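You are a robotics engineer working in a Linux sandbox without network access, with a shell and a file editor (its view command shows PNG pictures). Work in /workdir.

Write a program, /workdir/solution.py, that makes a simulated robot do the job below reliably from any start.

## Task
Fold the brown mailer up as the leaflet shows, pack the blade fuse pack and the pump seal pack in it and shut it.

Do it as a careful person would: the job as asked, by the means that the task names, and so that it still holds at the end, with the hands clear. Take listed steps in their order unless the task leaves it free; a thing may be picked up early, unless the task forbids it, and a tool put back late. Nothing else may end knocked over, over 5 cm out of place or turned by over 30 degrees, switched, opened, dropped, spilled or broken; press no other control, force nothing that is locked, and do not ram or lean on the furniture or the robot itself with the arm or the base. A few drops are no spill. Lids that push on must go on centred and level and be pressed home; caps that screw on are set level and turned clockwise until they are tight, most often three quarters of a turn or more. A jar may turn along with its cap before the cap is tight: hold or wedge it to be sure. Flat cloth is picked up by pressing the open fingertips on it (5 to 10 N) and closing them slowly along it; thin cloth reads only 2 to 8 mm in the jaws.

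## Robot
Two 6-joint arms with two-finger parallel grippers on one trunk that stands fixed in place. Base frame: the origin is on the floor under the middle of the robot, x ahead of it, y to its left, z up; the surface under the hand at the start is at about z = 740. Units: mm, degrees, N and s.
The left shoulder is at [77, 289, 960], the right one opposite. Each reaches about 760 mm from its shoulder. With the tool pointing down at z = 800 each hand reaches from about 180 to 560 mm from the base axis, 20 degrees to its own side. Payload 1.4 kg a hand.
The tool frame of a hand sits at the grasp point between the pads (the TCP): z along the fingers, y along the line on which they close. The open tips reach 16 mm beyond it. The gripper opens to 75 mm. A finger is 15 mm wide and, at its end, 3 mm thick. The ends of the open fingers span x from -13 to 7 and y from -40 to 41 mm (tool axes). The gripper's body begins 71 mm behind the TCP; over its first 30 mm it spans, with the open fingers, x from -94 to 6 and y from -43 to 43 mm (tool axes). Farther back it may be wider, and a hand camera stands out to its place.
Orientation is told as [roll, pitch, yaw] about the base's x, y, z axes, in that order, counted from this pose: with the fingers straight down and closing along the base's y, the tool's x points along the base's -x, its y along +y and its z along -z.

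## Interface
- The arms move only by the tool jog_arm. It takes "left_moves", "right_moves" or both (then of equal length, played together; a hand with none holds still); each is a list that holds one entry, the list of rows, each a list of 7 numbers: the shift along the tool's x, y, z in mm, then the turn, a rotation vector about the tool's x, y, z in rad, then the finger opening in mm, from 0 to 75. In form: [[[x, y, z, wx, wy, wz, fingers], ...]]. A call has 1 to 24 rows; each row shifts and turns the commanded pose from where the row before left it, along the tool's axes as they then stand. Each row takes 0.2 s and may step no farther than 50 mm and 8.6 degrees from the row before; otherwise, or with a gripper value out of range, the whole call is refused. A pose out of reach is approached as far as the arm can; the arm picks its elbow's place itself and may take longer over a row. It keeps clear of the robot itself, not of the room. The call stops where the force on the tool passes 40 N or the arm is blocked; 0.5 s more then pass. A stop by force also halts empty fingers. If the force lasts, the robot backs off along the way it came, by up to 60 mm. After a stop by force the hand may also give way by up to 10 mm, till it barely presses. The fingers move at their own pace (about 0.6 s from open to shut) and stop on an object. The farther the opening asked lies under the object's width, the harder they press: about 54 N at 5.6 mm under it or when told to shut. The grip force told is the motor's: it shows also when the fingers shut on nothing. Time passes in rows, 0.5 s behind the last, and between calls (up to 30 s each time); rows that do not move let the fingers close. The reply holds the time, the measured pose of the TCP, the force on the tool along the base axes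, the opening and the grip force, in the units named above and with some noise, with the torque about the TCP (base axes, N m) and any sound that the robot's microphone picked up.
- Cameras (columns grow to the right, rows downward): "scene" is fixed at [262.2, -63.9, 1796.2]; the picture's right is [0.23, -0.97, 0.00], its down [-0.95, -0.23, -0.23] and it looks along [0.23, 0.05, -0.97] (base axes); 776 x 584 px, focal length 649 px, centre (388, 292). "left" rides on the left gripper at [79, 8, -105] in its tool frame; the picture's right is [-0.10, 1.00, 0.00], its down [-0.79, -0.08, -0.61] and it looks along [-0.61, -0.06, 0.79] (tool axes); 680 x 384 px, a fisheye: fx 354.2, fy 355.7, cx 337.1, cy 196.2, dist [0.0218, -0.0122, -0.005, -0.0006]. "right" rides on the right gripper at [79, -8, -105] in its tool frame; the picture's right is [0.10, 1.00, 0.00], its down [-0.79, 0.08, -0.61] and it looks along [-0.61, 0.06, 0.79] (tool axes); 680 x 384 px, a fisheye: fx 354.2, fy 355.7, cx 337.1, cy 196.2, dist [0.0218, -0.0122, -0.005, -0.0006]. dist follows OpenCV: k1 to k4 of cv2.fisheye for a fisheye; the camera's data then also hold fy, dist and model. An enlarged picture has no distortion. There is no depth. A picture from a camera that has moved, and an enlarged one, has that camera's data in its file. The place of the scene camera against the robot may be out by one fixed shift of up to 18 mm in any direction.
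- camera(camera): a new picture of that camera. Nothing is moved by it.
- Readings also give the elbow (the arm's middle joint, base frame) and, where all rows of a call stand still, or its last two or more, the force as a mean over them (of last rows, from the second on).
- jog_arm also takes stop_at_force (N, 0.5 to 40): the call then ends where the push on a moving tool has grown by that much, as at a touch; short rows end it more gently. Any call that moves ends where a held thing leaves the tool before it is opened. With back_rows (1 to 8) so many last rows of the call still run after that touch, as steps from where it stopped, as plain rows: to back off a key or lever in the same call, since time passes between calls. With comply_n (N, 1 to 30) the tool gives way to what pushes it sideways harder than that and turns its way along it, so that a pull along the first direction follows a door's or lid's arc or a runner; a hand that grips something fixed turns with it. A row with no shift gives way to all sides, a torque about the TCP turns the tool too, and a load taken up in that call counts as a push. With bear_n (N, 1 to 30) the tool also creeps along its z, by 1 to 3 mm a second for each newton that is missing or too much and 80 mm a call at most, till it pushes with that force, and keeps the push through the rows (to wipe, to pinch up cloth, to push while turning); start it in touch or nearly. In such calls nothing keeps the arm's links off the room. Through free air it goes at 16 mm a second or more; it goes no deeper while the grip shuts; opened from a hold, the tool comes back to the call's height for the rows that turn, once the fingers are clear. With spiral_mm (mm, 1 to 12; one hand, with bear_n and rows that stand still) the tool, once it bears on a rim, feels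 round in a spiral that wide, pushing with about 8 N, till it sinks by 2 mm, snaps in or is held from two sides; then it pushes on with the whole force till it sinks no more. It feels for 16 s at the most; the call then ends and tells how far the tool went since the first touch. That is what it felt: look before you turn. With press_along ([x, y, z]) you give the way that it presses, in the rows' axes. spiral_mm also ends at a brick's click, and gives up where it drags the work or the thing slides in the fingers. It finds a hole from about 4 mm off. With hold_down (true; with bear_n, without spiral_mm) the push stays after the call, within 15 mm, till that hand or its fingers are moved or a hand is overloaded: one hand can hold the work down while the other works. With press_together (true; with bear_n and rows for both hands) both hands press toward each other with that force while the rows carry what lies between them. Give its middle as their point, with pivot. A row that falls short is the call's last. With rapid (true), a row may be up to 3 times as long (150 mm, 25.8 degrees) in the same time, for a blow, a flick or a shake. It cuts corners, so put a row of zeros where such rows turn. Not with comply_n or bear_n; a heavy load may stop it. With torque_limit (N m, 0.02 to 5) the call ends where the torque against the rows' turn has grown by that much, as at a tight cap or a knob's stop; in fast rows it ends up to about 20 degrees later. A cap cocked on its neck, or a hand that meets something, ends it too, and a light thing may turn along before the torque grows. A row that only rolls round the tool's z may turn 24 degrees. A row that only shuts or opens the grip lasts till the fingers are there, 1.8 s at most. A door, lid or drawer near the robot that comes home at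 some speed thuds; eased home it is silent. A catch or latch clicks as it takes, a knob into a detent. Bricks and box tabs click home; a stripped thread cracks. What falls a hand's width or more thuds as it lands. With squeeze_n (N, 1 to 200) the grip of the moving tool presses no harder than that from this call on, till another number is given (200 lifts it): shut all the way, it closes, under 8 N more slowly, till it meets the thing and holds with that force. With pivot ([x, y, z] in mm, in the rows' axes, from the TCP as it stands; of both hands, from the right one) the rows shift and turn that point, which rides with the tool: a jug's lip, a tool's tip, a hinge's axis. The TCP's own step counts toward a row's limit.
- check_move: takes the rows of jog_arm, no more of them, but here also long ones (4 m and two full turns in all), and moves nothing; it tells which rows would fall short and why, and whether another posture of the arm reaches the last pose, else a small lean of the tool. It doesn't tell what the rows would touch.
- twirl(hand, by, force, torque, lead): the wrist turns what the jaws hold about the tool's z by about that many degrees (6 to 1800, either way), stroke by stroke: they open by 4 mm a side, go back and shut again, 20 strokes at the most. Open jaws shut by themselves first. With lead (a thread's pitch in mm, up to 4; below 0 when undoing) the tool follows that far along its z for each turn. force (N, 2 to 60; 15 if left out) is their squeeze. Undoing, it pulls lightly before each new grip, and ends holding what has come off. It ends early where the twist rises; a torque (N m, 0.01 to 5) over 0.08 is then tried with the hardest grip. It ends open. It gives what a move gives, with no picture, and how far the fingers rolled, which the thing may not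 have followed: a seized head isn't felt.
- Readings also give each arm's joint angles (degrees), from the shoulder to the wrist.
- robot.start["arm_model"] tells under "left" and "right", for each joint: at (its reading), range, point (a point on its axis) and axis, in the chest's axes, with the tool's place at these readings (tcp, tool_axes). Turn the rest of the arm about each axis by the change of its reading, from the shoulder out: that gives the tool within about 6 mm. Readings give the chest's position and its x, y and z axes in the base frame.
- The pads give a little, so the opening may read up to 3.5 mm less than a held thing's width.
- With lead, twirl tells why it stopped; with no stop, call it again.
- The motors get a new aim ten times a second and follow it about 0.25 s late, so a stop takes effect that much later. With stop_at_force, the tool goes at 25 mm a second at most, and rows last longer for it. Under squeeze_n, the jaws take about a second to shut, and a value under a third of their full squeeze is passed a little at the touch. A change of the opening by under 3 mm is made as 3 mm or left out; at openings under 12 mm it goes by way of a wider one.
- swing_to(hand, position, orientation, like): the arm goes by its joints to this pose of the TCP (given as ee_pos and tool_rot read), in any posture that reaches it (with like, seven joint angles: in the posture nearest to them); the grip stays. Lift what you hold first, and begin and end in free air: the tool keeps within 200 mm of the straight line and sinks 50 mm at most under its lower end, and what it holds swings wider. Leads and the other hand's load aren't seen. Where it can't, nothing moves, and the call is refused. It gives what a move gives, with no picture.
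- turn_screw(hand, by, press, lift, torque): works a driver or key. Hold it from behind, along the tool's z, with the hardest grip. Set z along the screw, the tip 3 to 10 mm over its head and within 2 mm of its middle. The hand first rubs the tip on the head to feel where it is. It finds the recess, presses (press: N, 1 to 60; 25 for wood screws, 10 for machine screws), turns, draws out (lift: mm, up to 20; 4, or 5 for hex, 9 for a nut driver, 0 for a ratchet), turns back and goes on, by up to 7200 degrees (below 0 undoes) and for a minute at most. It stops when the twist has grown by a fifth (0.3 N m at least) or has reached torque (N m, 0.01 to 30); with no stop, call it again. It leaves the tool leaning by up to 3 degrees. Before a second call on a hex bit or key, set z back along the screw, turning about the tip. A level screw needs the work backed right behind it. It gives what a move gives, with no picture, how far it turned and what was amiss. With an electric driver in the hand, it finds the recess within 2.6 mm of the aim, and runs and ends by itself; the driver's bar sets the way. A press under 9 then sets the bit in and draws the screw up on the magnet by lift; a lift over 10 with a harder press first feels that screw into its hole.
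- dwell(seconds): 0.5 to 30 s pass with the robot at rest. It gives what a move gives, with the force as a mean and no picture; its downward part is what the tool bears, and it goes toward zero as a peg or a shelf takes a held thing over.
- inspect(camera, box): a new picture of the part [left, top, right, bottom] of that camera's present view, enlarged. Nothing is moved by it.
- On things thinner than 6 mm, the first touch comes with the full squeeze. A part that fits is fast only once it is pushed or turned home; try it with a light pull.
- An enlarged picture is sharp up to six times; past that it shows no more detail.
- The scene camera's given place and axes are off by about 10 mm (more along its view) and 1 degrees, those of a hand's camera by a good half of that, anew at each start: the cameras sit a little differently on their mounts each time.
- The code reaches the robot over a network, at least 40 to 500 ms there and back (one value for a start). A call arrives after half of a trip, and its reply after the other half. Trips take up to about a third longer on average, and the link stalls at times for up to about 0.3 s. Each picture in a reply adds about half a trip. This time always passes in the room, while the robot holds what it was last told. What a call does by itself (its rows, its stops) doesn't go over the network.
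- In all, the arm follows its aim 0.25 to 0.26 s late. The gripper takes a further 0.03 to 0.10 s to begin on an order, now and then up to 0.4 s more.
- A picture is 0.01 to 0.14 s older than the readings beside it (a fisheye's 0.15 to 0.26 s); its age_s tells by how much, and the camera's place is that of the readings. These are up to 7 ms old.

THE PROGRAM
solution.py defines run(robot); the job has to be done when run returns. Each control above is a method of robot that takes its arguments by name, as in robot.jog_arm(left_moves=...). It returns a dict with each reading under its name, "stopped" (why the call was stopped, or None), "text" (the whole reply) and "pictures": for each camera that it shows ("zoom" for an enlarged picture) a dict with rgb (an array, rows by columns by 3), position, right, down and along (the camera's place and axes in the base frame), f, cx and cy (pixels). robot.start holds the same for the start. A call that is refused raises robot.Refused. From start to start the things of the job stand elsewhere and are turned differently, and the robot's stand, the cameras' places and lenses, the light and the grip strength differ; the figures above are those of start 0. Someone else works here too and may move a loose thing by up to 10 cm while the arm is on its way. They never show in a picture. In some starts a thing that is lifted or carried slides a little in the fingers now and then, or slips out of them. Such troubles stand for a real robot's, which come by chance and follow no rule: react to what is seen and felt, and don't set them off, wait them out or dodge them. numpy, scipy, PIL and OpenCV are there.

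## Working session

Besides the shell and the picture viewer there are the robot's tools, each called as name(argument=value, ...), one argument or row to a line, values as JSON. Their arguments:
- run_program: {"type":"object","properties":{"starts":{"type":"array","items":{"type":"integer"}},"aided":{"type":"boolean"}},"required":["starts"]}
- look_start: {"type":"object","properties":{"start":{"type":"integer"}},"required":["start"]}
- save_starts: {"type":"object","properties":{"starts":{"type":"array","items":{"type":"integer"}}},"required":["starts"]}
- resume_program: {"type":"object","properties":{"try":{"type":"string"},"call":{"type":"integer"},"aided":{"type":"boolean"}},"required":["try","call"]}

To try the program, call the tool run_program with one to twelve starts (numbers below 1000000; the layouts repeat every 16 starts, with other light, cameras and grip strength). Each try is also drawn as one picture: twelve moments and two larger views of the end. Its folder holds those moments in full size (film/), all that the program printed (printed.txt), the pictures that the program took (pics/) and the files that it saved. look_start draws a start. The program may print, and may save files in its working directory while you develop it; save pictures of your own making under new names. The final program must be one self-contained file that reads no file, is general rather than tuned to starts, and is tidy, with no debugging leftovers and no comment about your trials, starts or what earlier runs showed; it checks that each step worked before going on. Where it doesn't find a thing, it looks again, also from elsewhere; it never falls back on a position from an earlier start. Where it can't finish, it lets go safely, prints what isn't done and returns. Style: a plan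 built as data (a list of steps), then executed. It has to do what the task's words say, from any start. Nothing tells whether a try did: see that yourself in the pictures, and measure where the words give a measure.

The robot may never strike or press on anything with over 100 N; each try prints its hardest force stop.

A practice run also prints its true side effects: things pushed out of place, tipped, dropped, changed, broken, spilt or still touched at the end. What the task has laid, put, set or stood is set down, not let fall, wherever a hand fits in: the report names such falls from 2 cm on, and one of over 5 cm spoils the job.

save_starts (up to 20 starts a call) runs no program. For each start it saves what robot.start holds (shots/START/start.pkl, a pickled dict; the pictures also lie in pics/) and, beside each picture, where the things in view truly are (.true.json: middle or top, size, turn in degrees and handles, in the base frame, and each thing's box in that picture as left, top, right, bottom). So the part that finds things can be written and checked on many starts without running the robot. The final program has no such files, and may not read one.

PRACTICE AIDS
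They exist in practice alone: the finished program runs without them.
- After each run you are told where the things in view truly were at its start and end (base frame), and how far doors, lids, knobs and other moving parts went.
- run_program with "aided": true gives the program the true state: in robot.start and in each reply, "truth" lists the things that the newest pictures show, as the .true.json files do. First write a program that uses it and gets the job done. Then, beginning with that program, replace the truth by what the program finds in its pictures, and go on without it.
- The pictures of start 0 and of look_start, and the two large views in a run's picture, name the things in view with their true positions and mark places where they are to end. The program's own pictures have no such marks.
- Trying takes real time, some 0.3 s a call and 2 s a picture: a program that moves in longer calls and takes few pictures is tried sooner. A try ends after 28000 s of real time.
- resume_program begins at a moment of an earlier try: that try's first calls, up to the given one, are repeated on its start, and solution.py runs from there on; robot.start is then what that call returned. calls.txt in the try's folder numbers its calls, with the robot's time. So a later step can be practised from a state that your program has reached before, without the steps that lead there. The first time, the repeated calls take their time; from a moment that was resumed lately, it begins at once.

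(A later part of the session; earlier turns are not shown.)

```bash
cd /workdir; cat dev/p4b_see.py
```

```text
# ---------------------------------------------------------------- seeing the mailer at any stage

NAMES = list(PANELS)
MOVES_WITH = np.eye(len(NAMES), dtype=bool)    # [a, b]: panel b swings on the crease of panel a
for _name in NAMES[1:]:
    MOVES_WITH[:, NAMES.index(_name)] |= MOVES_WITH[:, NAMES.index(PANELS[_name][0])]
CHART = np.full((600, 600), -1, np.int32)      # the panel at each millimetre of the flat blank
for _name in NAMES:
    cv2.fillPoly(CHART, [np.int32(np.round(PANELS[_name][3])) + 300], NAMES.index(_name))


def panel_marks():
    """Rows of panel, point and direction along the outline for marks on each panel's edges; no direction on its face."""
    marks = [(CHART[v + 300, u + 300], u, v, CARD / 2, 0, 0, 0) for u in range(-228, 229, 12) for v in range(-113, 285, 12)
             if CHART[v + 300, u + 300] >= 0]
    for index, name in enumerate(NAMES):
        outline = np.array(PANELS[name][3], float)
        for a, b in zip(outline, np.roll(outline, -1, 0)):
            count = round(np.linalg.norm(b - a) / 5.5)
            marks += [(index, *(a + (b - a) * (k + 0.5) / count), CARD / 2, *unit(b - a), 0) for k in range(count)]
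    marks = np.array(marks)
    return marks[:, 0].astype(int), marks[:, 1:4], marks[:, 4:]


MARK_PANEL, MARK_POINT, MARK_ALONG = panel_marks()
ON_EDGE = MARK_ALONG.any(1)


class Shape:
    """The mailer in the base frame: where it stands and how far each crease is folded."""

    def __init__(self, origin, yaw, angles):
        self.origin, self.yaw, self.angles = origin, yaw, angles
        M, frames = rotz(yaw), panel_frames(angles)
        self.R = np.array([M @ frames[name][0] for name in NAMES])
        self.t = np.array([origin + M @ frames[name][1] for name in NAMES])
        self.points = np.einsum('nij,nj->ni', self.R[MARK_PANEL], MARK_POINT) + self.t[MARK_PANEL]

    def folded(self, name, angle):
        return Shape(self.origin, self.yaw, {**self.angles, name: angle})

    def cast(self, eye, points):
        """The first panel on the line of sight to each point (-1: none), and how far beyond the point it lies."""
        start = np.einsum('pji,pj->pi', self.R, eye - self.t)[:, None]
        rays = (points - eye) @ self.R
        reach = (CARD / 2 - start[..., 2]) / (rays[..., 2] + 1e-9)
        u, v = np.moveaxis(np.clip(start[..., :2] + reach[..., None] * rays[..., :2] + 300.5, 0, 599).astype(int), -1, 0)
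        reach[(CHART[v, u] != np.arange(len(NAMES))[:, None]) | (reach < 0)] = np.inf
        first = reach.min(0)
        return np.where(first < np.inf, reach.argmin(0), -1), (first - 1) * np.linalg.norm(points - eye, axis=1)

    def motions(self, panels, points):
        """How these points move for each mm along x and y, each degree of yaw and each degree of every crease."""
        columns = [np.broadcast_to(axis, points.shape) for axis in np.eye(3)[:2]]
        columns.append(np.radians(np.cross(UP, points - self.origin)))
        for k, name in enumerate(NAMES[1:], 1):
            crease, axis = self.R[k] @ vec(*PANELS[name][1], CARD / 2) + self.t[k], self.R[k] @ vec(*PANELS[name][2], 0)
            columns.append(np.radians(np.cross(axis, points - crease)) * MOVES_WITH[k, panels, None])
        return np.stack(columns, -1)


class View:
    """A picture, the true pose of its camera, and the balls that stand for the arms in it."""

    def __init__(self, picture, place, axes, balls):
        self.picture, self.place, self.axes, self.balls = picture, place, axes, balls
        rgb = cv2.GaussianBlur(picture['rgb'].astype('f'), (0, 0), 0.8) + 3
        pale = rgb[(rgb.min(2) > 0.75 * rgb.max(2)) & (rgb.max(2) > 80) & (rgb.max(2) < 250)]
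        if len(pale) > 2000:
            rgb /= np.median(pale / pale.mean(1, keepdims=True), 0)
        self.hsv = cv2.cvtColor(rgb, cv2.COLOR_RGB2HSV)
        hue, saturation = self.hsv[..., 0], self.hsv[..., 1]
        self.card = np.clip((saturation - 0.16) / 0.2, 0, 1) * np.clip(np.minimum(hue - 12, 46 - hue) / 5, 0, 1)
        self.light = np.log(rgb.mean(2))

    def sample(self, image, points):
        """The image's values where it shows these points; nan outside it."""
        pixels = project(self.picture, (points - self.place) @ self.axes).astype('f')
        rows = pixels.reshape(len(pixels), -1, 2)
        values = cv2.remap(image, rows[..., 0], rows[..., 1], cv2.INTER_LINEAR, borderValue=(np.nan,) * 3)
        return values.reshape(pixels.shape[:-1] + image.shape[2:])

    def clear(self, points):
        """Which points lie in the picture with no arm before them."""
        rays, centres = points - self.place, self.balls[:, :3] - self.place
        length = np.linalg.norm(rays, axis=-1, keepdims=True)
        along = rays / length @ centres.T
        hidden = ((centres ** 2).sum(1) - along ** 2 < self.balls[:, 3] ** 2) & (along > 0) & (along < length + 15)
        return ~hidden.any(-1) & np.isfinite(self.sample(self.light, points))

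    def edges(self, shape, reach):
        """For each mark on an edge that should show: the mark, the direction across the edge, whether it is on the
        outline, and for each step across how well the picture shows an edge there (1: well)."""
        marks = np.flatnonzero(ON_EDGE)
        points = shape.points[marks]
        along = np.einsum('nij,nj->ni', shape.R[MARK_PANEL[marks]], MARK_ALONG[marks])
        sight = (points - self.place) / np.linalg.norm(points - self.place, axis=1, keepdims=True)
        across = np.cross(along, sight)
        length = np.linalg.norm(across, axis=1, keepdims=True)
        across /= length + 1e-9
        normals = shape.R[:, :, 2]
        across *= np.sign((normals[MARK_PANEL[marks]] * sight).sum(1, keepdims=True))
        panel, beyond = (part.reshape(3, -1) for part in shape.cast(
            self.place, np.concatenate([points - 3 * across, points, points + 4 * across])))
        outline = panel[2] < 0
        step = np.abs((normals[panel[0]] * normals[panel[2]]).sum(1)) < 0.85
        with np.errstate(invalid='ignore'):
            step |= beyond[2] - beyond[0] > 25
        shown = (panel[0] == MARK_PANEL[marks]) & (beyond[1] > -5) & (outline | step) & (length[:, 0] > 0.35)
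        shown[shown] = self.clear(points[shown])
        marks, points, along, across, outline = (part[shown] for part in (marks, points, along, across, outline))
        steps = np.arange(-reach - 1.5, reach + 1.6, 0.5)
        if not len(marks):
            return marks, across, outline, np.zeros((0, len(steps) - 6))
        thick = np.abs((normals[MARK_PANEL[marks]] * across).sum(1)) * CARD / 2 * outline
        comb = (points[:, None, None] + across[:, None, None] * (thick[:, None] + steps)[:, :, None, None]
                + along[:, None, None] * vec(-2, 0, 2)[:, None])
        card, light = (self.sample(image, comb).mean(2) for image in (self.card, self.light))
        drop = (card[:, :-6] + card[:, 1:-5] + card[:, 2:-4] - card[:, 4:-2] - card[:, 5:-1] - card[:, 6:]) / 2
        change = np.abs(light[:, 1:-5] + light[:, 2:-4] - light[:, 4:-2] - light[:, 5:-1]) / 0.4
        return marks, across, outline, np.nan_to_num(np.where(outline[:, None], drop, change))

    def agreement(self, shape):
        """How much of the picture this shape explains."""
        strength, faces = self.edges(shape, 3)[3], np.flatnonzero(~ON_EDGE)
        points = shape.points[faces]
        sight = (points - self.place) / np.linalg.norm(points - self.place, axis=1, keepdims=True)
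        area = np.abs((shape.R[MARK_PANEL[faces], :, 2] * sight).sum(1))
        area *= (shape.cast(self.place, points)[0] == MARK_PANEL[faces]) & self.clear(points)
        return (np.minimum(strength.max(1), 1) - 0.55).sum() + np.nansum(area * (2.5 * self.sample(self.card, points) - 2))


def scan(views, shape, name):
    """The shape with this crease at the angle that suits the views best."""
    shapes = [shape.folded(name, angle) for angle in range(-5, 91 if name == 'lid' else 135, 5)]
    if name in ('lid', 'tuck'):
        shapes = [trial.folded('tuck', min(104, 180 - trial.angles['lid'])) if trial.angles['lid'] > ENTRY else trial
                  for trial in shapes]
    return max(shapes, key=lambda trial: sum(view.agreement(trial) for view in views)
               - 0.06 * abs(trial.angles[name] - shape.angles[name]))


def refine(views, shape, play, reaches):
    """Fit the shape to the edges in the views; play tells by how many degrees each crease may be off.
    Also the share of its outline that the views bear out, and the count of marks that do."""
    spread = np.r_[15, 15, 6, [play.get(name, 0.01) for name in NAMES[1:]], [0.8] * 3 * len(views)]
    count, total = len(NAMES) + 2, np.zeros(len(spread))
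    places = [view.place for view in views]
    for reach in reaches:
        rows, gaps, trust, outlines = [], [], [], []
        for k, view in enumerate(views):
            marks, across, outline, strength = view.edges(shape, reach)
            steps = np.arange(-reach, reach + 0.1, 0.5)
            best = np.argmax(np.where(outline[:, None], strength, np.sqrt(np.abs(strength))) * (1 - 0.3 * np.abs(steps) / reach), 1)
            row = np.zeros((len(marks), len(spread)))
            row[:, :count] = np.einsum('ni,nik->nk', across, shape.motions(MARK_PANEL[marks], shape.points[marks]))
            row[:, count + 3 * k:count + 3 * k + 3] = -across
            rows.append(row)
            gaps.append(steps[best])
            trust.append((strength[np.arange(len(best)), best] > 0.5) * np.where(outline, 0.3, 0.08))
            outlines.append(outline)
        rows, gaps, trust, outlines = map(np.concatenate, (rows, gaps, trust, outlines))
        change = np.zeros(len(spread))
        for scale in np.geomspace(reach / 2, 0.6 + reach / 8, 8):
            weighted = rows.T * trust / (1 + ((gaps - rows @ change) / scale) ** 2) ** 2
            change = np.linalg.solve(weighted @ rows + np.diag(spread ** -2), weighted @ gaps - total / spread ** 2)
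        total += change
        shape = Shape(shape.origin + vec(*change[:2], 0), shape.yaw + change[2],
                      {name: shape.angles.get(name, 0) + more for name, more in zip(NAMES[1:], change[3:])})
        for view, more in zip(views, change[count:].reshape(-1, 3)):
            view.place = view.place + more
    for view, place in zip(views, places):
        view.place = place
    good = ((trust > 0) & (np.abs(gaps - rows @ change) < 1.8) & outlines).sum()
    return shape, good / max(outlines.sum(), 1), good


# ---------------------------------------------------------------- searching the table

def table_grid(x, y, step, height=0.0):
    return np.stack(np.meshgrid(np.arange(*x, step), np.arange(*y, step), [TABLE + height], indexing='ij'), -1)[:, :, 0]


def search(views, shape, yaws):
    """Move the shape to the place, and the one of these yaws, at which it covers most of the card in view."""
    step, half = 5, 70
    grid = table_grid((-150, 1000), (-750, 750), step)
    scores = np.zeros((len(yaws), grid.shape[0] - 2 * half, grid.shape[1] - 2 * half))
    for view in views:
        card = np.nan_to_num((2 * view.sample(view.card, grid) - 1) * view.clear(grid)).astype('f')
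        for score, yaw in zip(scores, yaws):
            trial, stamp = Shape(shape.origin, yaw, shape.angles), np.zeros((2 * half + 1,) * 2, 'f')
            for R, t, panel in zip(trial.R, trial.t, PANELS.values()):
                rays = np.array(panel[3]) @ R[:, :2].T + t - view.place
                shadow = view.place + rays * (TABLE - view.place[2]) / np.minimum(rays[:, 2:], -20) - shape.origin
                cv2.fillPoly(stamp, [np.int32(np.round(shadow[:, 1::-1] / step + half))], 1)
            score += cv2.matchTemplate(card, stamp, cv2.TM_CCORR)
    turn, row, column = np.unravel_index(scores.argmax(), scores.shape)
    return Shape(grid[row + half, column + half], yaws[turn], shape.angles)


def table_front(views):
    """The x of the table's front edge: where the pale top begins."""
    grid, votes = table_grid((90, 420), (-440, 440), 2.0), 0
    for view in views:
        light = np.where(view.clear(grid) & (view.sample(view.hsv, grid)[..., 1] < 0.25), view.sample(view.light, grid), np.nan)
        rise = light[4:] - light[:-4]
        votes += np.nansum(np.clip(rise, 0, 0.5) * (light[4:] > np.nanmedian(light[-40:]) - 0.3), 1)
    return grid[2 + np.argmax(np.convolve(votes, [1, 2, 3, 2, 1], 'same')), 0, 0]


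PACKS = {'blade fuse pack': ((43, 70), (80, 48, 18)), 'pump seal pack': ((205, 255), (70, 52, 19))}    # hues, size


def pack_colour(view, name, least=0.2):
    """Where the picture has the pack's hue and at least this saturation."""
    (low, high), (hue, saturation, value) = PACKS[name][0], np.moveaxis(view.hsv, -1, 0)
    return ((hue > low) & (hue < high) & (saturation > least) & (saturation * value > 6 + 50 * least)).astype('f')


def find_pack(view, name):
    """The middle of the pack's base and the heading of its long side, if the view shows the whole of it."""
    length, width, height = PACKS[name][1]
    grids = [table_grid((130, 700), (-700, 600), 1.5, level) for level in (0, height)]
    for least in (0.2, 0.1, 0.045):    # glare may pale its top
        hulls, colour = [], pack_colour(view, name, least)
        for grid in grids:
            mask = cv2.morphologyEx(np.uint8(view.sample(colour, grid) > 0.5), cv2.MORPH_CLOSE, np.ones((7, 7)))
            contours = cv2.findContours(mask, cv2.RETR_EXTERNAL, cv2.CHAIN_APPROX_SIMPLE)[0]
            hulls.append([cv2.convexHull(line).astype('f') * 1.5 for line in contours if cv2.contourArea(line) > 700])
        for base, top in itertools.product(*hulls):
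            area, common = cv2.intersectConvexConvex(base, top)
            if area > 0.75 * length * width:
                (y, x), sides, turn = cv2.minAreaRect(common)
                if np.abs(np.sort(sides) - (width, length)).max() < 8:
                    return grids[0][0, 0] + (x, y, 0), -turn + 90 * (sides[0] > sides[1])
    return None
```

```bash
cd /workdir; cat dev/p5_base.py
```

```text
# ---------------------------------------------------------------- moves in the mailer's frame

class Way:
    """A hand's path in the mailer's frame, given as for the right hand. What a waypoint omits stays as it was."""

    def __init__(self, job, name):
        self.name, self.hand, self.aims = name, job.rig.hands[name], []
        self.origin, self.M = job.shape.origin, rotz(job.shape.yaw)
        self.flip = vec(self.hand.side, 1, 1)

    def local(self, aim):
        return self.flip * (self.M.T @ (aim.tip - self.origin))

    def tip(self, finger=None):
        """Where the fingertip has really got to."""
        return self.local(self.hand.here(self.hand.aim.finger if finger is None else finger * self.hand.side))

    def settle(self):
        """Take the place where the fingertip rests as its aim."""
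        self.hand.aim.tip = self.hand.here(self.hand.aim.finger).tip
        return self

    def arc(self, hinge, out, radius, angles, force=0.0, thrust=0.0, pace=None, lean=None, up=UP):
        """Swing the fingertip about a crease, pushing along the swing with force and toward the crease with thrust."""
        for k, angle in enumerate(angles):
            radial, ahead = cos(angle) * out + sin(angle) * up, cos(angle) * up - sin(angle) * out
            self.to(hinge + radius * radial, lean and lean(angle), push=force * ahead - thrust * radial, pace=pace)
        return self

    def to(self, tip=None, lean=None, gap=None, finger=None, push=None, pace=None, by=(0, 0, 0)):
        last = self.aims[-1] if self.aims else self.hand.aim
        last = last.by_finger(last.finger if finger is None else finger * self.hand.side)
        tip = (self.local(last) if tip is None else np.array(tip, float)) + by
        self.aims.append(Aim(self.origin + self.M @ (self.flip * tip),
                             last.R if lean is None else self.M @ attitude(self.hand.side, *lean),
                             last.gap if gap is None else gap, last.finger,
                             last.push if push is None else self.M @ (self.flip * push), pace or last.pace))
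        return self


FAST, STEADY, GENTLE, SLOW, CREEP = 200, 60, 40, 25, 10    # mm/s
NONE = (0, 0, 0)
RIGHT, BACK = vec(1, 0, 0), vec(0, 1, 0)
WATCH = (195, -30, 135), (75, 40, 0)    # fingertip and lean from which a free hand looks at the mailer
SURVEY = (    # fingertip, lean and opening for the views that calibrate an arm
    ((60, -20, 110), (0, 0, 0), 75), ((30, 10, 70), (-78, 11, 0), 75), ((130, 60, 70), (-25, 42, 8), 75),
    ((150, -10, 60), (78, 45, 0), 0), ((100, -60, 60), (62, 20, 26), 0), ((70, 60, 80), (0, 9, 38), 0),
    ((30, 20, 60), (125, 35, 5), 0), ((60, 40, 90), (22, 11, -11), 75))
HOLDS = {    # fingertip, lean, opening and height of approach for holding the mailer still
    'back wall': ((45, 102, 0), (90, 35, -12), 0, 50),
    'side flap': ((180, 0, 0), (90, 43, 0), 64, 50),
    'front wall': ((52, -56.5, 49), (90, 50, 0), 36, 45),
}


class Bench:
    """The hands, what is known of the mailer, and the looks and moves that many steps share."""

    def __init__(self, robot):
        self.rig = Rig(robot)
        self.shape = Shape(vec(400, 0, TABLE), -90, dict.fromkeys(NAMES[1:], 0.0))
        self.scene = np.zeros(3), np.eye(3)    # shift and turn that correct the scene camera's given pose
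        self.home = None                       # where the mailer is to stand for the work
        self.holder = self.held = None
        self.locked = set()                    # the sides whose walls have clicked home

    def is_home(self, slack=1):
        return np.abs((self.shape.origin - self.home) / (5, 10, 1)).max() < slack and abs(self.shape.yaw + 90) < 3 * slack

    def way(self, name):
        return Way(self, name)

    def run(self, *ways, **options):
        paths = {way.name: way.aims for way in ways}
        for way in ways:
            way.aims = []
        return self.rig.move(paths, **options)

    def follow(self, way, limit=2.0):
        """Go waypoint by waypoint, adding to the push what it takes to keep the fingertip on its path."""
        extra, path, way.aims = np.zeros(3), way.aims, []
        for aim in path:
            aim.push = aim.push + extra
            if not self.rig.move({way.name: [aim]}):
                return False
            short = aim.tip - way.hand.here(aim.finger).tip
            extra = extra + 0.09 * short
            extra *= limit / max(limit, np.linalg.norm(extra))
            if short[2] < -18:
                return False
        return True

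    def park(self, *names):
        paths = {}
        for name in names:
            hand = self.rig.hands[name]
            above = vec(*hand.aim.tip[:2], max(hand.aim.tip[2], TABLE + 150))
            paths[name] = [Aim(above, hand.aim.R, hand.aim.gap, hand.aim.finger, pace=FAST),
                           Aim((280, -430 * hand.side, TABLE + 185), rotz(-90 - 25 * hand.side) @ attitude(hand.side, 0),
                               hand.aim.gap, pace=FAST)]
        self.rig.move(paths)

    def view(self, camera, enlarged=False):
        hands = self.rig.hands
        balls = np.concatenate([hand.balls(name != camera) for name, hand in hands.items()])
        if camera != 'scene':
            return View(self.rig.picture(camera), *hands[camera].camera(), balls)
        box, whole = None, self.rig.robot.start['pictures']['scene']
        if enlarged:
            place, axes = camera_pose(whole)
            pixels = project(whole, (self.shape.points - place - self.scene[0]) @ self.scene[1] @ axes)
            size = whole['rgb'].shape[1::-1]
            box = [int(v) for v in np.r_[np.maximum(pixels.min(0) - 35, 0), np.minimum(pixels.max(0) + 35, size)]]
        picture = self.rig.picture(camera, box)
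        place, axes = camera_pose(picture)
        return View(picture, place + self.scene[0], self.scene[1] @ axes, balls)

    def measure(self, cameras, expected):
        """Fit the mailer to new pictures; expected gives the likely angles of the creases just worked on."""
        views = [self.view(camera, True) for camera in cameras]
        shape = Shape(self.shape.origin, self.shape.yaw, {**self.shape.angles, **expected})
        play = {name: 1.5 + 4.5 * (name in expected or abs(angle) > 15) for name, angle in shape.angles.items()}
        fixed = [f'{side} {part}' for side in self.locked for part in ('outer', 'top', 'inner', 'front ear', 'back ear')]
        for name in fixed + ['front', 'back'] * (len(self.locked) == 2):
            shape, play[name] = shape.folded(name, 90), 0.01
        for searching in (False, True):
            if searching:
                wide = [self.view('scene') if camera == 'scene' else view for camera, view in zip(cameras, views)]
                shape = search(wide, shape, shape.yaw + np.arange(-48, 49, 4))
            fit = refine(views, shape, play, (14, 8, 4))[0]
            for name in (name for name in expected if play[name] > 1):
                fit = scan(views, fit, name)
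            fit, share, count = refine(views, fit, play, (6, 4, 3))
            if share > 0.6 and count > 60:
                self.shape = fit
                return True
        return False

    def see(self, expected=None):
        """Bring the free hands to where they have the mailer in view, and measure it."""
        free, expected = [name for name in SIDE if name != self.holder], expected or {}
        above_lid = UP * 85 * ({**self.shape.angles, **expected}['tuck'] > 30)
        for shift in (NONE, (30, -10, 45), (70, 30, 30)):
            ways = [self.way(name).to(*WATCH, None, 0, NONE, FAST, above_lid + shift).to().to() for name in free]
            ways = [way for way in ways if np.linalg.norm(way.aims[0].tip - way.hand.aim.tip) > 15]
            if ways:
                self.run(*ways)
            if self.measure(['scene'] + free, expected):
                return
        raise Failed('the mailer does not look as it should')

    def find_blank(self):
        """Search the table for the flat blank, with the scene camera and the hands' cameras."""
        self.park(*SIDE)
        views = [self.view(camera) for camera in ('scene', *SIDE)]
        self.shape = search(views[:1], self.shape, np.arange(-180, 180, 4))
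        if views[0].clear(self.shape.points).mean() < 0.5:
            self.shape = search(views, self.shape, np.arange(-180, 180, 4))

    def survey(self):
        """Look at the flat blank from many sides with each hand, and calibrate the arms and the scene camera on it."""
        self.find_blank()
        origin, M = self.shape.origin, rotz(self.shape.yaw)
        scene = self.view('scene', True)
        scene_fit = fit_flat(scene, origin, M)
        views, tips = {}, {}
        for name, hand in self.rig.hands.items():
            views[name], images = [], {0: [], 75: []}
            for tip, lean, gap in SURVEY:
                aim = Aim(origin + rotz(-90) @ (vec(hand.side, 1, 1) * tip), rotz(-90) @ attitude(hand.side, *lean), gap)
                aims = [Aim(aim.tip + (dx, -hand.side * dy, 0), aim.R, gap, pace=FAST)
                        for dx, dy in ((0, 0), (30, 0), (-30, 0), (0, 50), (60, 0), (-50, 50), (60, 60), (100, 30))]
                aims = [aim for aim in aims if aim.margin(hand.side) > 7]
                if aims:
                    self.rig.move({name: aims[:1] * 4})
                    view = self.view(name)
                    images[gap].append(view.picture['rgb'])
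                    fit = fit_flat(view, origin, M)
                    if fit:
                        views[name].append((hand.q, hand.heading, *fit))
            self.park(name)
            if len(views[name]) < 5 or not all(images.values()):
                return False
            tips[name] = view.picture, np.r_[finger_tips(images[75], 2), finger_tips(images[0], 1)]
        origin, yaw, error = calibrate(list(self.rig.hands.values()), views, tips, origin, self.shape.yaw)
        self.shape = Shape(origin, yaw, self.shape.angles)
        if scene_fit:
            place, axes = camera_pose(scene.picture)
            self.scene = origin + rotz(yaw) @ scene_fit[0] - place, rotz(yaw) @ scene_fit[1] @ axes.T
        return error < 1.5 and self.measure(['scene', *SIDE], {})

    def press(self, way, spot, lean, gap, height, force=22):
        """Set the fingertips down on the card and bear on it."""
        way.to(spot, lean, gap, 0, NONE, FAST, UP * height).to(spot, pace=STEADY, by=UP * 10).to(spot, pace=SLOW)
        self.run(way)
        self.run(way.to(way.tip() - UP * 2, push=-UP * force))

    def release(self, way, height=60):
        way.to(way.tip(), push=-UP * 2).to(by=UP * 8, push=NONE, pace=SLOW).to(by=UP * (height - 8), pace=FAST)
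        self.run(way)

    def hold(self, name, part):
        """Hold the mailer still by this part with this hand, and see where it then stands."""
        spot, lean, gap, height = HOLDS[part]
        for tries in itertools.count():
            if (self.holder, self.held) == (name, part) and np.linalg.norm(self.way(name).tip(0) - spot) < 14:
                return
            if tries == 3:
                raise Failed(f'the {name} hand gets no hold on the {part}')
            if self.holder:
                self.let_go()
                self.see()
            way = self.way(name)
            if part == 'front wall':
                way.to((170, -70, 130), lean, gap, 0, NONE, FAST).to(spot, by=(8, 0, height)).to(spot, pace=STEADY)
                self.run(way.to().to())
                self.rig.grip(name, 0, 40)
                grip = way.tip()
                if not self.is_home(2):
                    self.shape = Shape(self.home, -90, self.shape.angles)
                    way = self.way(name).to(grip, lean, pace=GENTLE).to().to()
                    self.run(way)
                self.run(way.to(way.tip(), push=-UP * 19))
            else:
                self.press(way, spot, lean, gap, height)
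            self.holder, self.held = name, part
            self.see()

    def let_go(self):
        """Take the holding hand off the mailer."""
        if not self.holder:
            return
        way, (_, _, gap, height) = self.way(self.holder), HOLDS[self.held]
        if self.held == 'front wall':
            self.run(way.to(way.tip(), push=NONE))
            self.rig.grip(way.name, gap)
            self.run(way.to(by=(8, 0, height), pace=STEADY).to((170, -70, 130), pace=FAST))
        else:
            self.release(way, height)
        self.holder = self.held = None

    def catch(self, way, crease, edge, leans, gap, finger):
        """Draw the pad of an open finger against a flat edge and ease that edge up, twice, to get a good purchase.
        Gives the middle and the radius of the arc on which the fingertip can now lift it."""
        out = unit(edge - crease)
        for lean, height, angles in zip(leans, (50, 10), ((0, 1, 2.5, 6, 3), (0, 1.5))):
            way.to(edge + 6 * out + UP * height, lean, gap, finger, NONE, FAST).to(by=UP * (8 - height), pace=STEADY)
            self.run(way.to(by=UP * -9, pace=CREEP))
            table = way.tip()[2]
            for force in (3, 6, 8):
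                if force < 8 or (way.tip() - edge) @ out > 5:
                    self.run(way.to(edge + UP * (table - 2), push=-force * out))
            radius = (way.settle().tip() - crease) @ out
            hinge = way.tip() - radius * out
            for angle in angles:
                self.run(way.arc(hinge, out, radius, [angle], 0.04 * angle, 3.3, 15))
            if height > 10:
                self.run(way.to(by=9 * out, push=NONE))
        return hinge, radius

    def drag(self, origin, yaw):
        """Slide the mailer to this pose under a fingertip of each hand."""
        force, ways, start = 8, [self.way(name) for name in SIDE], self.shape
        across = rotz(-90 - (start.yaw + yaw) / 2) @ vec(112, 0, 0)
        for way in ways:
            way.to(way.flip * across * way.hand.side + UP * 90, None, 0, 0, NONE, FAST)
            way.aims[-1].R = rotz(-90) @ attitude(way.hand.side, 80, 28, 8)
            way.to(by=UP * -78, pace=STEADY).to(by=UP * -12, pace=SLOW)
        self.run(*ways)
        self.run(*[way.to(way.tip() - UP * 2, push=-UP * force) for way in ways])
        paths = {way.name: [way.hand.aim] for way in ways}
        for way in ways:
            spot, path = way.flip * way.tip() - UP * 2, paths[way.name]
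            for t in np.linspace(0, 1, 7)[1:]:
                tip = start.origin + t * (origin - start.origin) + rotz(start.yaw + t * (yaw - start.yaw)) @ spot
                path.append(Aim(tip, path[0].R, 0, 0, force * (0.4 * unit(tip - path[-1].tip) - UP), STEADY))
            path[-1].tip += min(6, np.linalg.norm(path[-1].tip - path[0].tip)) * unit(path[-1].tip - path[-2].tip)
        self.rig.move(paths)
        for _ in range(2):
            self.rig.move({name: [Aim(hand.aim.tip + (paths[name][-1].tip - hand.here().tip) * vec(1, 1, 0),
                                      hand.aim.R, 0, 0, hand.aim.push, SLOW)] for name, hand in self.rig.hands.items()})
        self.shape = Shape(origin, yaw, start.angles)
        ways = [self.way(name) for name in SIDE]
        for way in ways:
            way.to(way.tip() - UP * 2, push=-UP * force).to(push=NONE).to(by=UP * 10, pace=SLOW).to(by=UP * 80, pace=FAST)
        self.run(*ways)
```

```bash
cd /workdir; sed -n 1,330p dev/p6_steps.py
```

```text
# ---------------------------------------------------------------- the steps

EAR_LEANS = {    # the tool's lean when an ear is at 0, 75 and 150 degrees
    'back': ((-35, 29, -17), (-58, 36, 4), (-62, 33, 30)),
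    'front': ((105, 33, 18), (115, 51, 4), (70, 51, -3)),
}
ROLL = (    # angle of the inner side wall from upright, outward lean of the tool and reach of the fingertip on that wall
    (15, 41, 46), (33, 34, 46), (52, 26, 47), (72, 18, 49), (90, 12, 49), (105, 8, 49), (120, 4, 48), (135, 2, 47))
SET_TIME = 20     # s for which a crease is held overfolded, so that it springs back less
PACK_LEAN = 35    # degrees by which a hand leans away from the open lid while it puts a pack in
LID, TUCK = 109.6, 55.0


def along_flap(angle):
    """The direction of the lid or the tuck flap when it is turned this far forward from upright."""
    return vec(0, -sin(angle), cos(angle))


def on_tuck(u, lid, tuck, reach, face=1):
    """A point on the tuck flap's outer face (or, for face 0, inside the card), this far from its crease."""
    corner = vec(u, 56.5, 64.4) + LID * along_flap(lid)
    return corner + reach * along_flap(lid + tuck) + face * CARD / 2 * along_flap(lid + tuck - 90)


def on_lid(u, lid, reach):
    """A point on the lid's outer face, this far from the tuck flap's crease."""
    return on_tuck(u, lid, 0, -reach)


def tuck_push(lid, tuck, reach, tuck_moment, lid_moment):
    """The force on the tuck flap that puts these moments, in N mm, on its crease and on the lid's."""
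    across = tuck_moment / reach
    along = (across * (reach + LID * cos(tuck)) - lid_moment) / (LID * sin(tuck))
    return -across * along_flap(lid + tuck - 90) - along * along_flap(lid + tuck)


class Job(Bench):
    """What the steps of the plan do, and how they tell that they are done."""

    def __init__(self, robot):
        super().__init__(robot)
        self.surveyed, self.packs = None, {}

    def angle(self, crease):
        return self.shape.angles[crease]

    def lid_lean(self):
        return self.angle('back') + self.angle('lid') - 90

    # ---- getting ready

    def is_calibrated(self):
        return self.surveyed is not None and np.linalg.norm(self.surveyed - self.shape.origin) < 45

    def calibrate(self):
        """Calibrate on the blank, and choose the place at which both hands can work on it."""
        if not self.survey():
            return
        self.surveyed = self.shape.origin
        if self.home is None:
            edge = table_front([self.view(camera) for camera in ('scene', *SIDE)])
            x = max(368, edge + 60)
            if -12 < x - 119.5 - edge < 18:
                x = edge + 119.5 + 18
            self.home = vec(x, 0, TABLE)

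    def go_home(self):
        far = np.linalg.norm(self.shape.origin - self.home) > 40
        self.drag(self.home, self.shape.yaw + np.clip(-90 - self.shape.yaw, -35, 35) * (not far))
        self.see()

    # ---- the packs

    def locate(self, pack):
        """Search the table for a pack; the hand that is to take it."""
        for spot in (None, (280, 430), (330, 250), (260, 130)):
            if spot:
                self.rig.move({name: [Aim((spot[0], -spot[1] * side, TABLE + 200), rotz(-90) @ attitude(side, 0), 75,
                                          pace=FAST)] * 3 for name, side in SIDE.items()})
            for camera in ('scene', *SIDE):
                self.packs[pack] = find_pack(self.view(camera), pack)
                if self.packs[pack]:
                    return 'left' if self.packs[pack][0][1] > 0 else 'right'
        raise Failed(f'the {pack} is not to be seen')

    def grasp(self, side, middle, heading, lean):
        """The aim that takes a pack across its width."""
        return max((Aim(middle + UP * (3 + lean / 18), rotz(heading + turn) @ attitude(side, 0, 0, lean), 75)
                    for turn in (90, -90)), key=lambda aim: aim.margin(side))

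    def pick(self, name, pack, lean):
        """Close in on the pack, looking at it on the way, grip it and lift it a little. False if it is not in hand."""
        hand = self.rig.hands[name]
        aim = self.grasp(hand.side, *self.packs[pack], lean)
        self.rig.move({name: [Aim(aim.tip + UP * 130, aim.R, 75, pace=FAST)]})
        for distance in (80, 40, 40, 40):
            self.rig.move({name: [Aim(aim.tip - distance * aim.R[:, 2], aim.R, 75, pace=FAST)] * 3})
            before, self.packs[pack] = self.packs[pack], find_pack(self.view(name), pack)
            aim = self.packs[pack] and self.grasp(hand.side, *self.packs[pack], lean)
            if not aim or aim.margin(hand.side) < 3:
                return False
            if distance == 40 and np.linalg.norm(self.packs[pack][0] - before[0]) < 8:
                break
        self.rig.move({name: [Aim(aim.tip - 30 * aim.R[:, 2], aim.R, 75, pace=STEADY), Aim(aim.tip, aim.R, 75, pace=GENTLE)]})
        if abs(self.rig.grip(name, 0, 12) - PACKS[pack][1][1]) > 7:
            self.rig.grip(name, 75)
            return False
        return self.carry(name, pack, [Aim(aim.tip + UP * 16, aim.R, 0, pace=GENTLE)])

    def carry(self, name, pack, aims):
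        """Move with the pack in hand; False, with the fingers open, if it has slipped out."""
        self.rig.move({name: aims}, carrying=True)
        if self.rig.grip(name, 0, 12) > PACKS[pack][1][1] - 7:
            return True
        self.rig.grip(name, 75)
        return False

    def room_at(self, point):
        """How far a point on the table is from the blank on its way home, and from where the hands work on it."""
        shape, gaps = self.shape, [max(abs(point[1]) - 290, point[0] - self.home[0] - 70)]
        for t in np.linspace(0, 2, 15):
            origin = shape.origin + min(t, 1) * (self.home - shape.origin)
            rim = origin + RIM @ rotz(shape.yaw + max(t - 1, 0) * (-90 - shape.yaw)).T
            gaps.append(np.linalg.norm((rim - point)[:, :2], axis=1).min() - 10)
        return min(gaps)

    def is_aside(self, pack):
        self.locate(pack)
        return self.room_at(self.packs[pack][0]) > 52

    def put_aside(self, pack):
        """Set a pack down clear of the work, lying the way in which it is to be picked up later."""
        name = 'left' if self.packs[pack][0][1] > 0 else 'right'
        side = SIDE[name]
        spots = [vec(self.home[0] + dx, -side * y, TABLE + 3) for dx, y in ((95, 385), (20, 390), (140, 330), (-40, 380))]
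        spot, R = max(spots, key=lambda spot: min(self.room_at(spot), 75)), rotz(-90) @ attitude(side, 0)
        if self.pick(name, pack, 0) and self.carry(name, pack, [Aim(spot + UP * 14, R, 0, pace=100)]):
            self.rig.move({name: [Aim(spot - UP, R, 0, pace=SLOW)]})
            self.rig.grip(name, 75)
        self.park(name)

    def is_packed(self, pack):
        """Whether a camera sees the pack lying on the floor of the box."""
        M = rotz(self.shape.yaw)
        top = self.shape.origin + (table_grid((-88, 89), (-52, 53), 3, CARD + PACKS[pack][1][2]) - UP * TABLE) @ M.T
        for camera in ('scene', *SIDE):
            view = self.view(camera, True)
            shown = view.clear(top) & (self.shape.cast(view.place, top.reshape(-1, 3))[1] > 0).reshape(top.shape[:2])
            if (shown & (view.sample(pack_colour(view, pack), top) > 0.5)).sum() * 9 > 500:
                return True
        return False

    def pack(self, pack, u):
        """Lay a pack on the floor of the box, this far to the right of its middle."""
        self.let_go()
        name = self.locate(pack)
        if self.grasp(SIDE[name], *self.packs[pack], PACK_LEAN).margin(SIDE[name]) < 8 or not self.pick(name, pack, PACK_LEAN):
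            self.locate(pack)
            self.put_aside(pack)
        else:
            way, u = self.way(name), u * SIDE[name]
            way.to((max(way.tip()[0], 180), way.tip()[1], 22), pace=100).to((180, -4, 24), (0, 0, PACK_LEAN))
            way.to((175, -4, 92)).to((u, -4, 92))
            if self.carry(name, pack, way.aims):
                way = self.way(name).to((u, 4, 55), pace=STEADY).to((u, 6, 22))
                self.run(way.to().to(), carrying=True)
                self.run(way.to((u, 6, 6), pace=SLOW), carrying=True)
                self.rig.grip(name, way.hand.width + 8)
            way = self.way(name)
            self.run(way.to((way.tip()[0], -4, 105), pace=STEADY).to(by=(60, -20, 25), pace=FAST))
        self.see()

    # ---- front and back walls

    def lift_walls(self):
        """Lift the blank by its front edge to break the back wall's crease, then stand the front wall up."""
        self.hold('left', 'back wall')
        way, out, hinge = self.way('right'), -BACK, vec(45, 56.5, CARD / 2)
        way.to((110, -100, 120), (90, 15, 10), 60, 1, NONE, FAST)
        pivot, radius = self.catch(way, vec(45, 56.5, 0), vec(45, -119.5, 0), ((90, 0, 8),) * 2, 60, 1)
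        self.run(way.arc(pivot, out, radius, (3, 6, 10, 15, 20, 25, 30, 35, 40), 0.7, 3.5, SLOW,
                         lambda angle: (90, min(angle - 3, 22), 8)))
        caught = abs(np.linalg.norm((way.tip() - pivot)[1:]) - radius) < 7
        self.run(way.arc(pivot, out, radius, (30, 20, 12), 0.5, 2, STEADY).to(by=14 * out, push=NONE))
        if not caught:
            self.run(way.to(by=(0, 0, 70)))
            return
        self.run(way.to((45, -128, 5)))
        self.run(way.to((45, -119, 5), push=2.5 * BACK, pace=SLOW))
        for angle, radius in ((6, 175), (21.5, 173), (42, 169), (63, 166), (85, 164), (100, 163)):
            way.arc(hinge, out, radius, [angle], 1.2, 2.5 * max(cos(angle), 0), 80)
        self.run(way)
        self.run(way.arc(hinge, out, 150, [100], 1.2, 1, SLOW))
        self.rig.wait(8)
        self.run(way.arc(hinge, out, 150, (90, 80, 72), 0.5, 0, STEADY))
        self.run(way.to(gap=0, push=NONE).to().to().to())

        def pinch_at(floor, wall):
            tip = hinge + 113 * vec(0, -cos(floor), sin(floor)) + 37 * vec(0, -cos(wall), sin(wall))
            return way.to(tip, (90, 22, 0, 90 - wall), finger=0, pace=STEADY)

        self.run(pinch_at(55, 85))
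        holder = self.way('left')
        holder.to(holder.tip(), push=-UP * 2).to(by=UP * 8, push=NONE, pace=SLOW).to((200, 60, 110), (90, 35, 0), pace=FAST)
        self.run(holder)
        self.holder = self.held = None
        for floor in (40, 25, 10, 0):
            pinch_at(floor, 90)
        self.run(way.to(push=-2 * UP))
        pinch_at(0, 105)
        self.run(pinch_at(0, 115))
        self.rig.wait(3)
        self.run(pinch_at(0, 80))
        self.run(way.to(gap=40, push=NONE).to().to().to(by=UP * 70).to((150, -70, 135), pace=FAST))
        self.see({'back': 48, 'front': 62})

    def push_back_wall(self, name, top, seconds):
        """Push the back wall forward by the lid's wing."""
        way, start = self.way(name), self.angle('back')
        hinge = vec(106, 63.5, CARD / 2)

        def swing(angle, force):
            way.arc(hinge + UP * 3 * (angle > 110), BACK, np.interp(angle, (40, 80), (120, 135)), [angle], force, 0, STEADY,
                    lambda angle: (max(0, 0.9 * (90 - angle)), 60, 0))

        behind = hinge + np.interp(start - 14, (40, 80), (120, 135)) * vec(0, cos(start - 14), sin(start - 14))
        way.to((210, 0, 150), (30, 55, 0), 0, 0, NONE, FAST).to(behind + (62, -45, 25), (max(0, 0.9 * (90 - start)), 60, 0))
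        way.to(behind + (50, -4, 0))
        self.run(way.to(behind, pace=STEADY))
        for angle in np.linspace(start - 5, top, int((top - start) / 11) + 3):
            swing(angle, 1.4 * np.clip((angle - start + 10) / 60, 0, 1))
        self.run(way) if seconds else self.follow(way, 0.8)
        if seconds:
            self.rig.wait(seconds)
        for angle in np.arange(top - 20, 65, -20):
            swing(angle, max(0, (angle - 90) / 60))
        self.run(way.to(by=(60, 0, 0), pace=FAST).to(by=(35, -50, 20)))

    def fold_back_wall(self):
        self.hold('left', 'side flap')
        self.push_back_wall('right', 150, SET_TIME)
        self.see({'back': 83})

    def fold_front_wall(self):
        self.hold('left', 'side flap')
        way, start, hinge = self.way('right'), self.angle('front'), vec(-30, -56.5, CARD / 2)

        def at(angle):
            return (hinge + 48 * vec(0, -cos(angle), sin(angle)) - CARD / 2 * vec(0, sin(angle), cos(angle))
                    - 15 * max(0, cos(angle + 5)) * BACK)

        way.to((190, -60, 150), (90, 30, 5), 38, 1, NONE, FAST).to(at(start - 12) + (0, -6, 70), (90, 20, 5))
        self.run(way.to(by=UP * -70, pace=STEADY))
        for angle in np.linspace(start, 148, 9):
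            way.to(at(angle), push=4 * np.clip((angle - start + 10) / 60, 0, 1) * vec(0, sin(angle), cos(angle)), pace=GENTLE)
        self.run(way)
        self.rig.wait(SET_TIME)
        for angle in (130, 110, 90, 75):
            way.to(at(angle), push=4 * max(0, (angle - 85) / 65) * vec(0, sin(angle), cos(angle)))
        self.run(way.to(by=(0, -6, 60), pace=STEADY).to((150, -60, 140), pace=FAST))
        self.see({'front': 83})

    def fold_ear(self, name, wall):
        self.hold(OTHER[name], 'side flap')
        way, side, tilt = self.way(name), -1 if wall == 'front' else 1, 84
        inward = vec(0, -side * sin(tilt), cos(tilt))
        hinge = vec(95, 56.5 * side, CARD / 2) + 13 * vec(0, side * cos(tilt), sin(tilt))

        def lean(angle):
            return [np.interp(angle + 10, (0, 75, 150), values) for values in zip(*EAR_LEANS[wall])]

        start = hinge + 36 * RIGHT - 19 * inward
        if wall == 'back':
            way.to((220, 20, 120), (-10, 35, 0), 0, 0, NONE, FAST).to(start + (85, -5, 65), lean(-10)).to(start + (32, 0, 18))
        else:
            way.to(start + (10, 15, 85), lean(-10), 0, 0, NONE, FAST).to(start + (5, -4, 55))
        self.run(way.to(start, pace=STEADY))
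        for angle in np.linspace(0, 153, 10):
            way.arc(hinge, RIGHT, 36, [angle - 10], 1.2 * min(1, angle / 25), 0.2, GENTLE, lean, inward)
        self.follow(way.to())
        self.rig.wait(SET_TIME)
        for angle in (130, 110, 90, 70):
            way.arc(hinge, RIGHT, 36, [angle - 10], max(0, (angle - 90) / 60), 0, GENTLE, lean, inward)
        self.run(way.to(by=(25, 0, 15), pace=FAST).to(by=(45, 0, 55)))
        self.see({f'{name} {wall} ear': 88})

    def straighten(self, wall):
        """Nudge a wall that has sagged outward back to upright."""
        name = OTHER[self.holder] if self.holder else 'right'
        self.hold(OTHER[name], 'side flap')
        if wall == 'back':
            self.push_back_wall(name, 94, 0)
        else:
            way, hinge, out = self.way(name), vec(60, -60, CARD / 2), -BACK
            start = hinge + 50 * vec(0, -cos(self.angle(wall) - 18), sin(self.angle(wall) - 18))
            self.run(way.to((180, -60, 150), (90, 25, 5), 0, 0, NONE, FAST).to(start + UP * 60).to(start, pace=STEADY))
            self.follow(way.arc(hinge, out, 50, [75], 0.4, 0, STEADY).arc(hinge, out, 50, (86, 93), 1.3, 0, STEADY))
            self.run(way.arc(hinge, out, 50, [70], 0, 0, STEADY).to(by=UP * 60, pace=FAST))
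        self.see({wall: 83})

    # ---- side walls

    def lift_side(self, name):
        """Lift a side flap off the table, so far that it stays a little raised."""
        self.hold(OTHER[name], 'front wall')
        way = self.way(name).to((235, -6, 90), (0, 8, 0), 50, -1, NONE, FAST)
        hinge, radius = self.catch(way, vec(98.3, -6, 0), vec(229.7, -6, 0), ((0, 8, 0), (0, 15, 0)), 50, -1)
        self.run(way.arc(hinge, RIGHT, radius, [3], 0.1, 3.5, 15, lambda angle: (0, 42, 0)))
        for angle, under in ((12, 0), (24, 3), (36, 8), (48, 13), (58, 16)):
            way.arc(hinge, RIGHT, radius - under, [angle], 0.85 * min(1, angle / 22), 3.5 * (1 - angle / 60), 30)
        self.run(way)
        way.arc(hinge, RIGHT, radius - 14, (45, 33, 22), 0.2, 0, STEADY).to(by=(36, 0, -5), push=NONE)
        self.run(way.to(by=(5, 0, 70), pace=FAST))
        self.see({f'{name} outer': 24})

    def raise_side(self, way, v, forward):
        """Bring a side wall upright, with the inner finger over its inner half; the angle at which that half then is."""
        base, start = vec(98.3, v, CARD / 2), self.angle(f'{way.name} outer')
        curl = self.angle(f'{way.name} top') + self.angle(f'{way.name} inner')
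        if curl < 60:
            way.to((255, v, 95), (0, 48, forward), 0, 0, NONE, FAST).to((250, v, 25)).to((235, v, 14), pace=STEADY)
            way.to((208, v, 14)).arc(base, RIGHT, 110, [20], 0.2).arc(base, RIGHT, 110, (35, 50), 0.5)
            self.run(way.to(gap=75, finger=1).to().to())
            self.follow(way.arc(base, RIGHT, 110, (62, 76, 88), 0.8))
            return 0
        for k, angle in enumerate(np.linspace(start, 90, 5)):
            tip = base + sum(length * vec(cos(angle + more), 0, sin(angle + more))
                             for length, more in ((63, 0), (6.8, curl * 0.43), (44, curl)))
```

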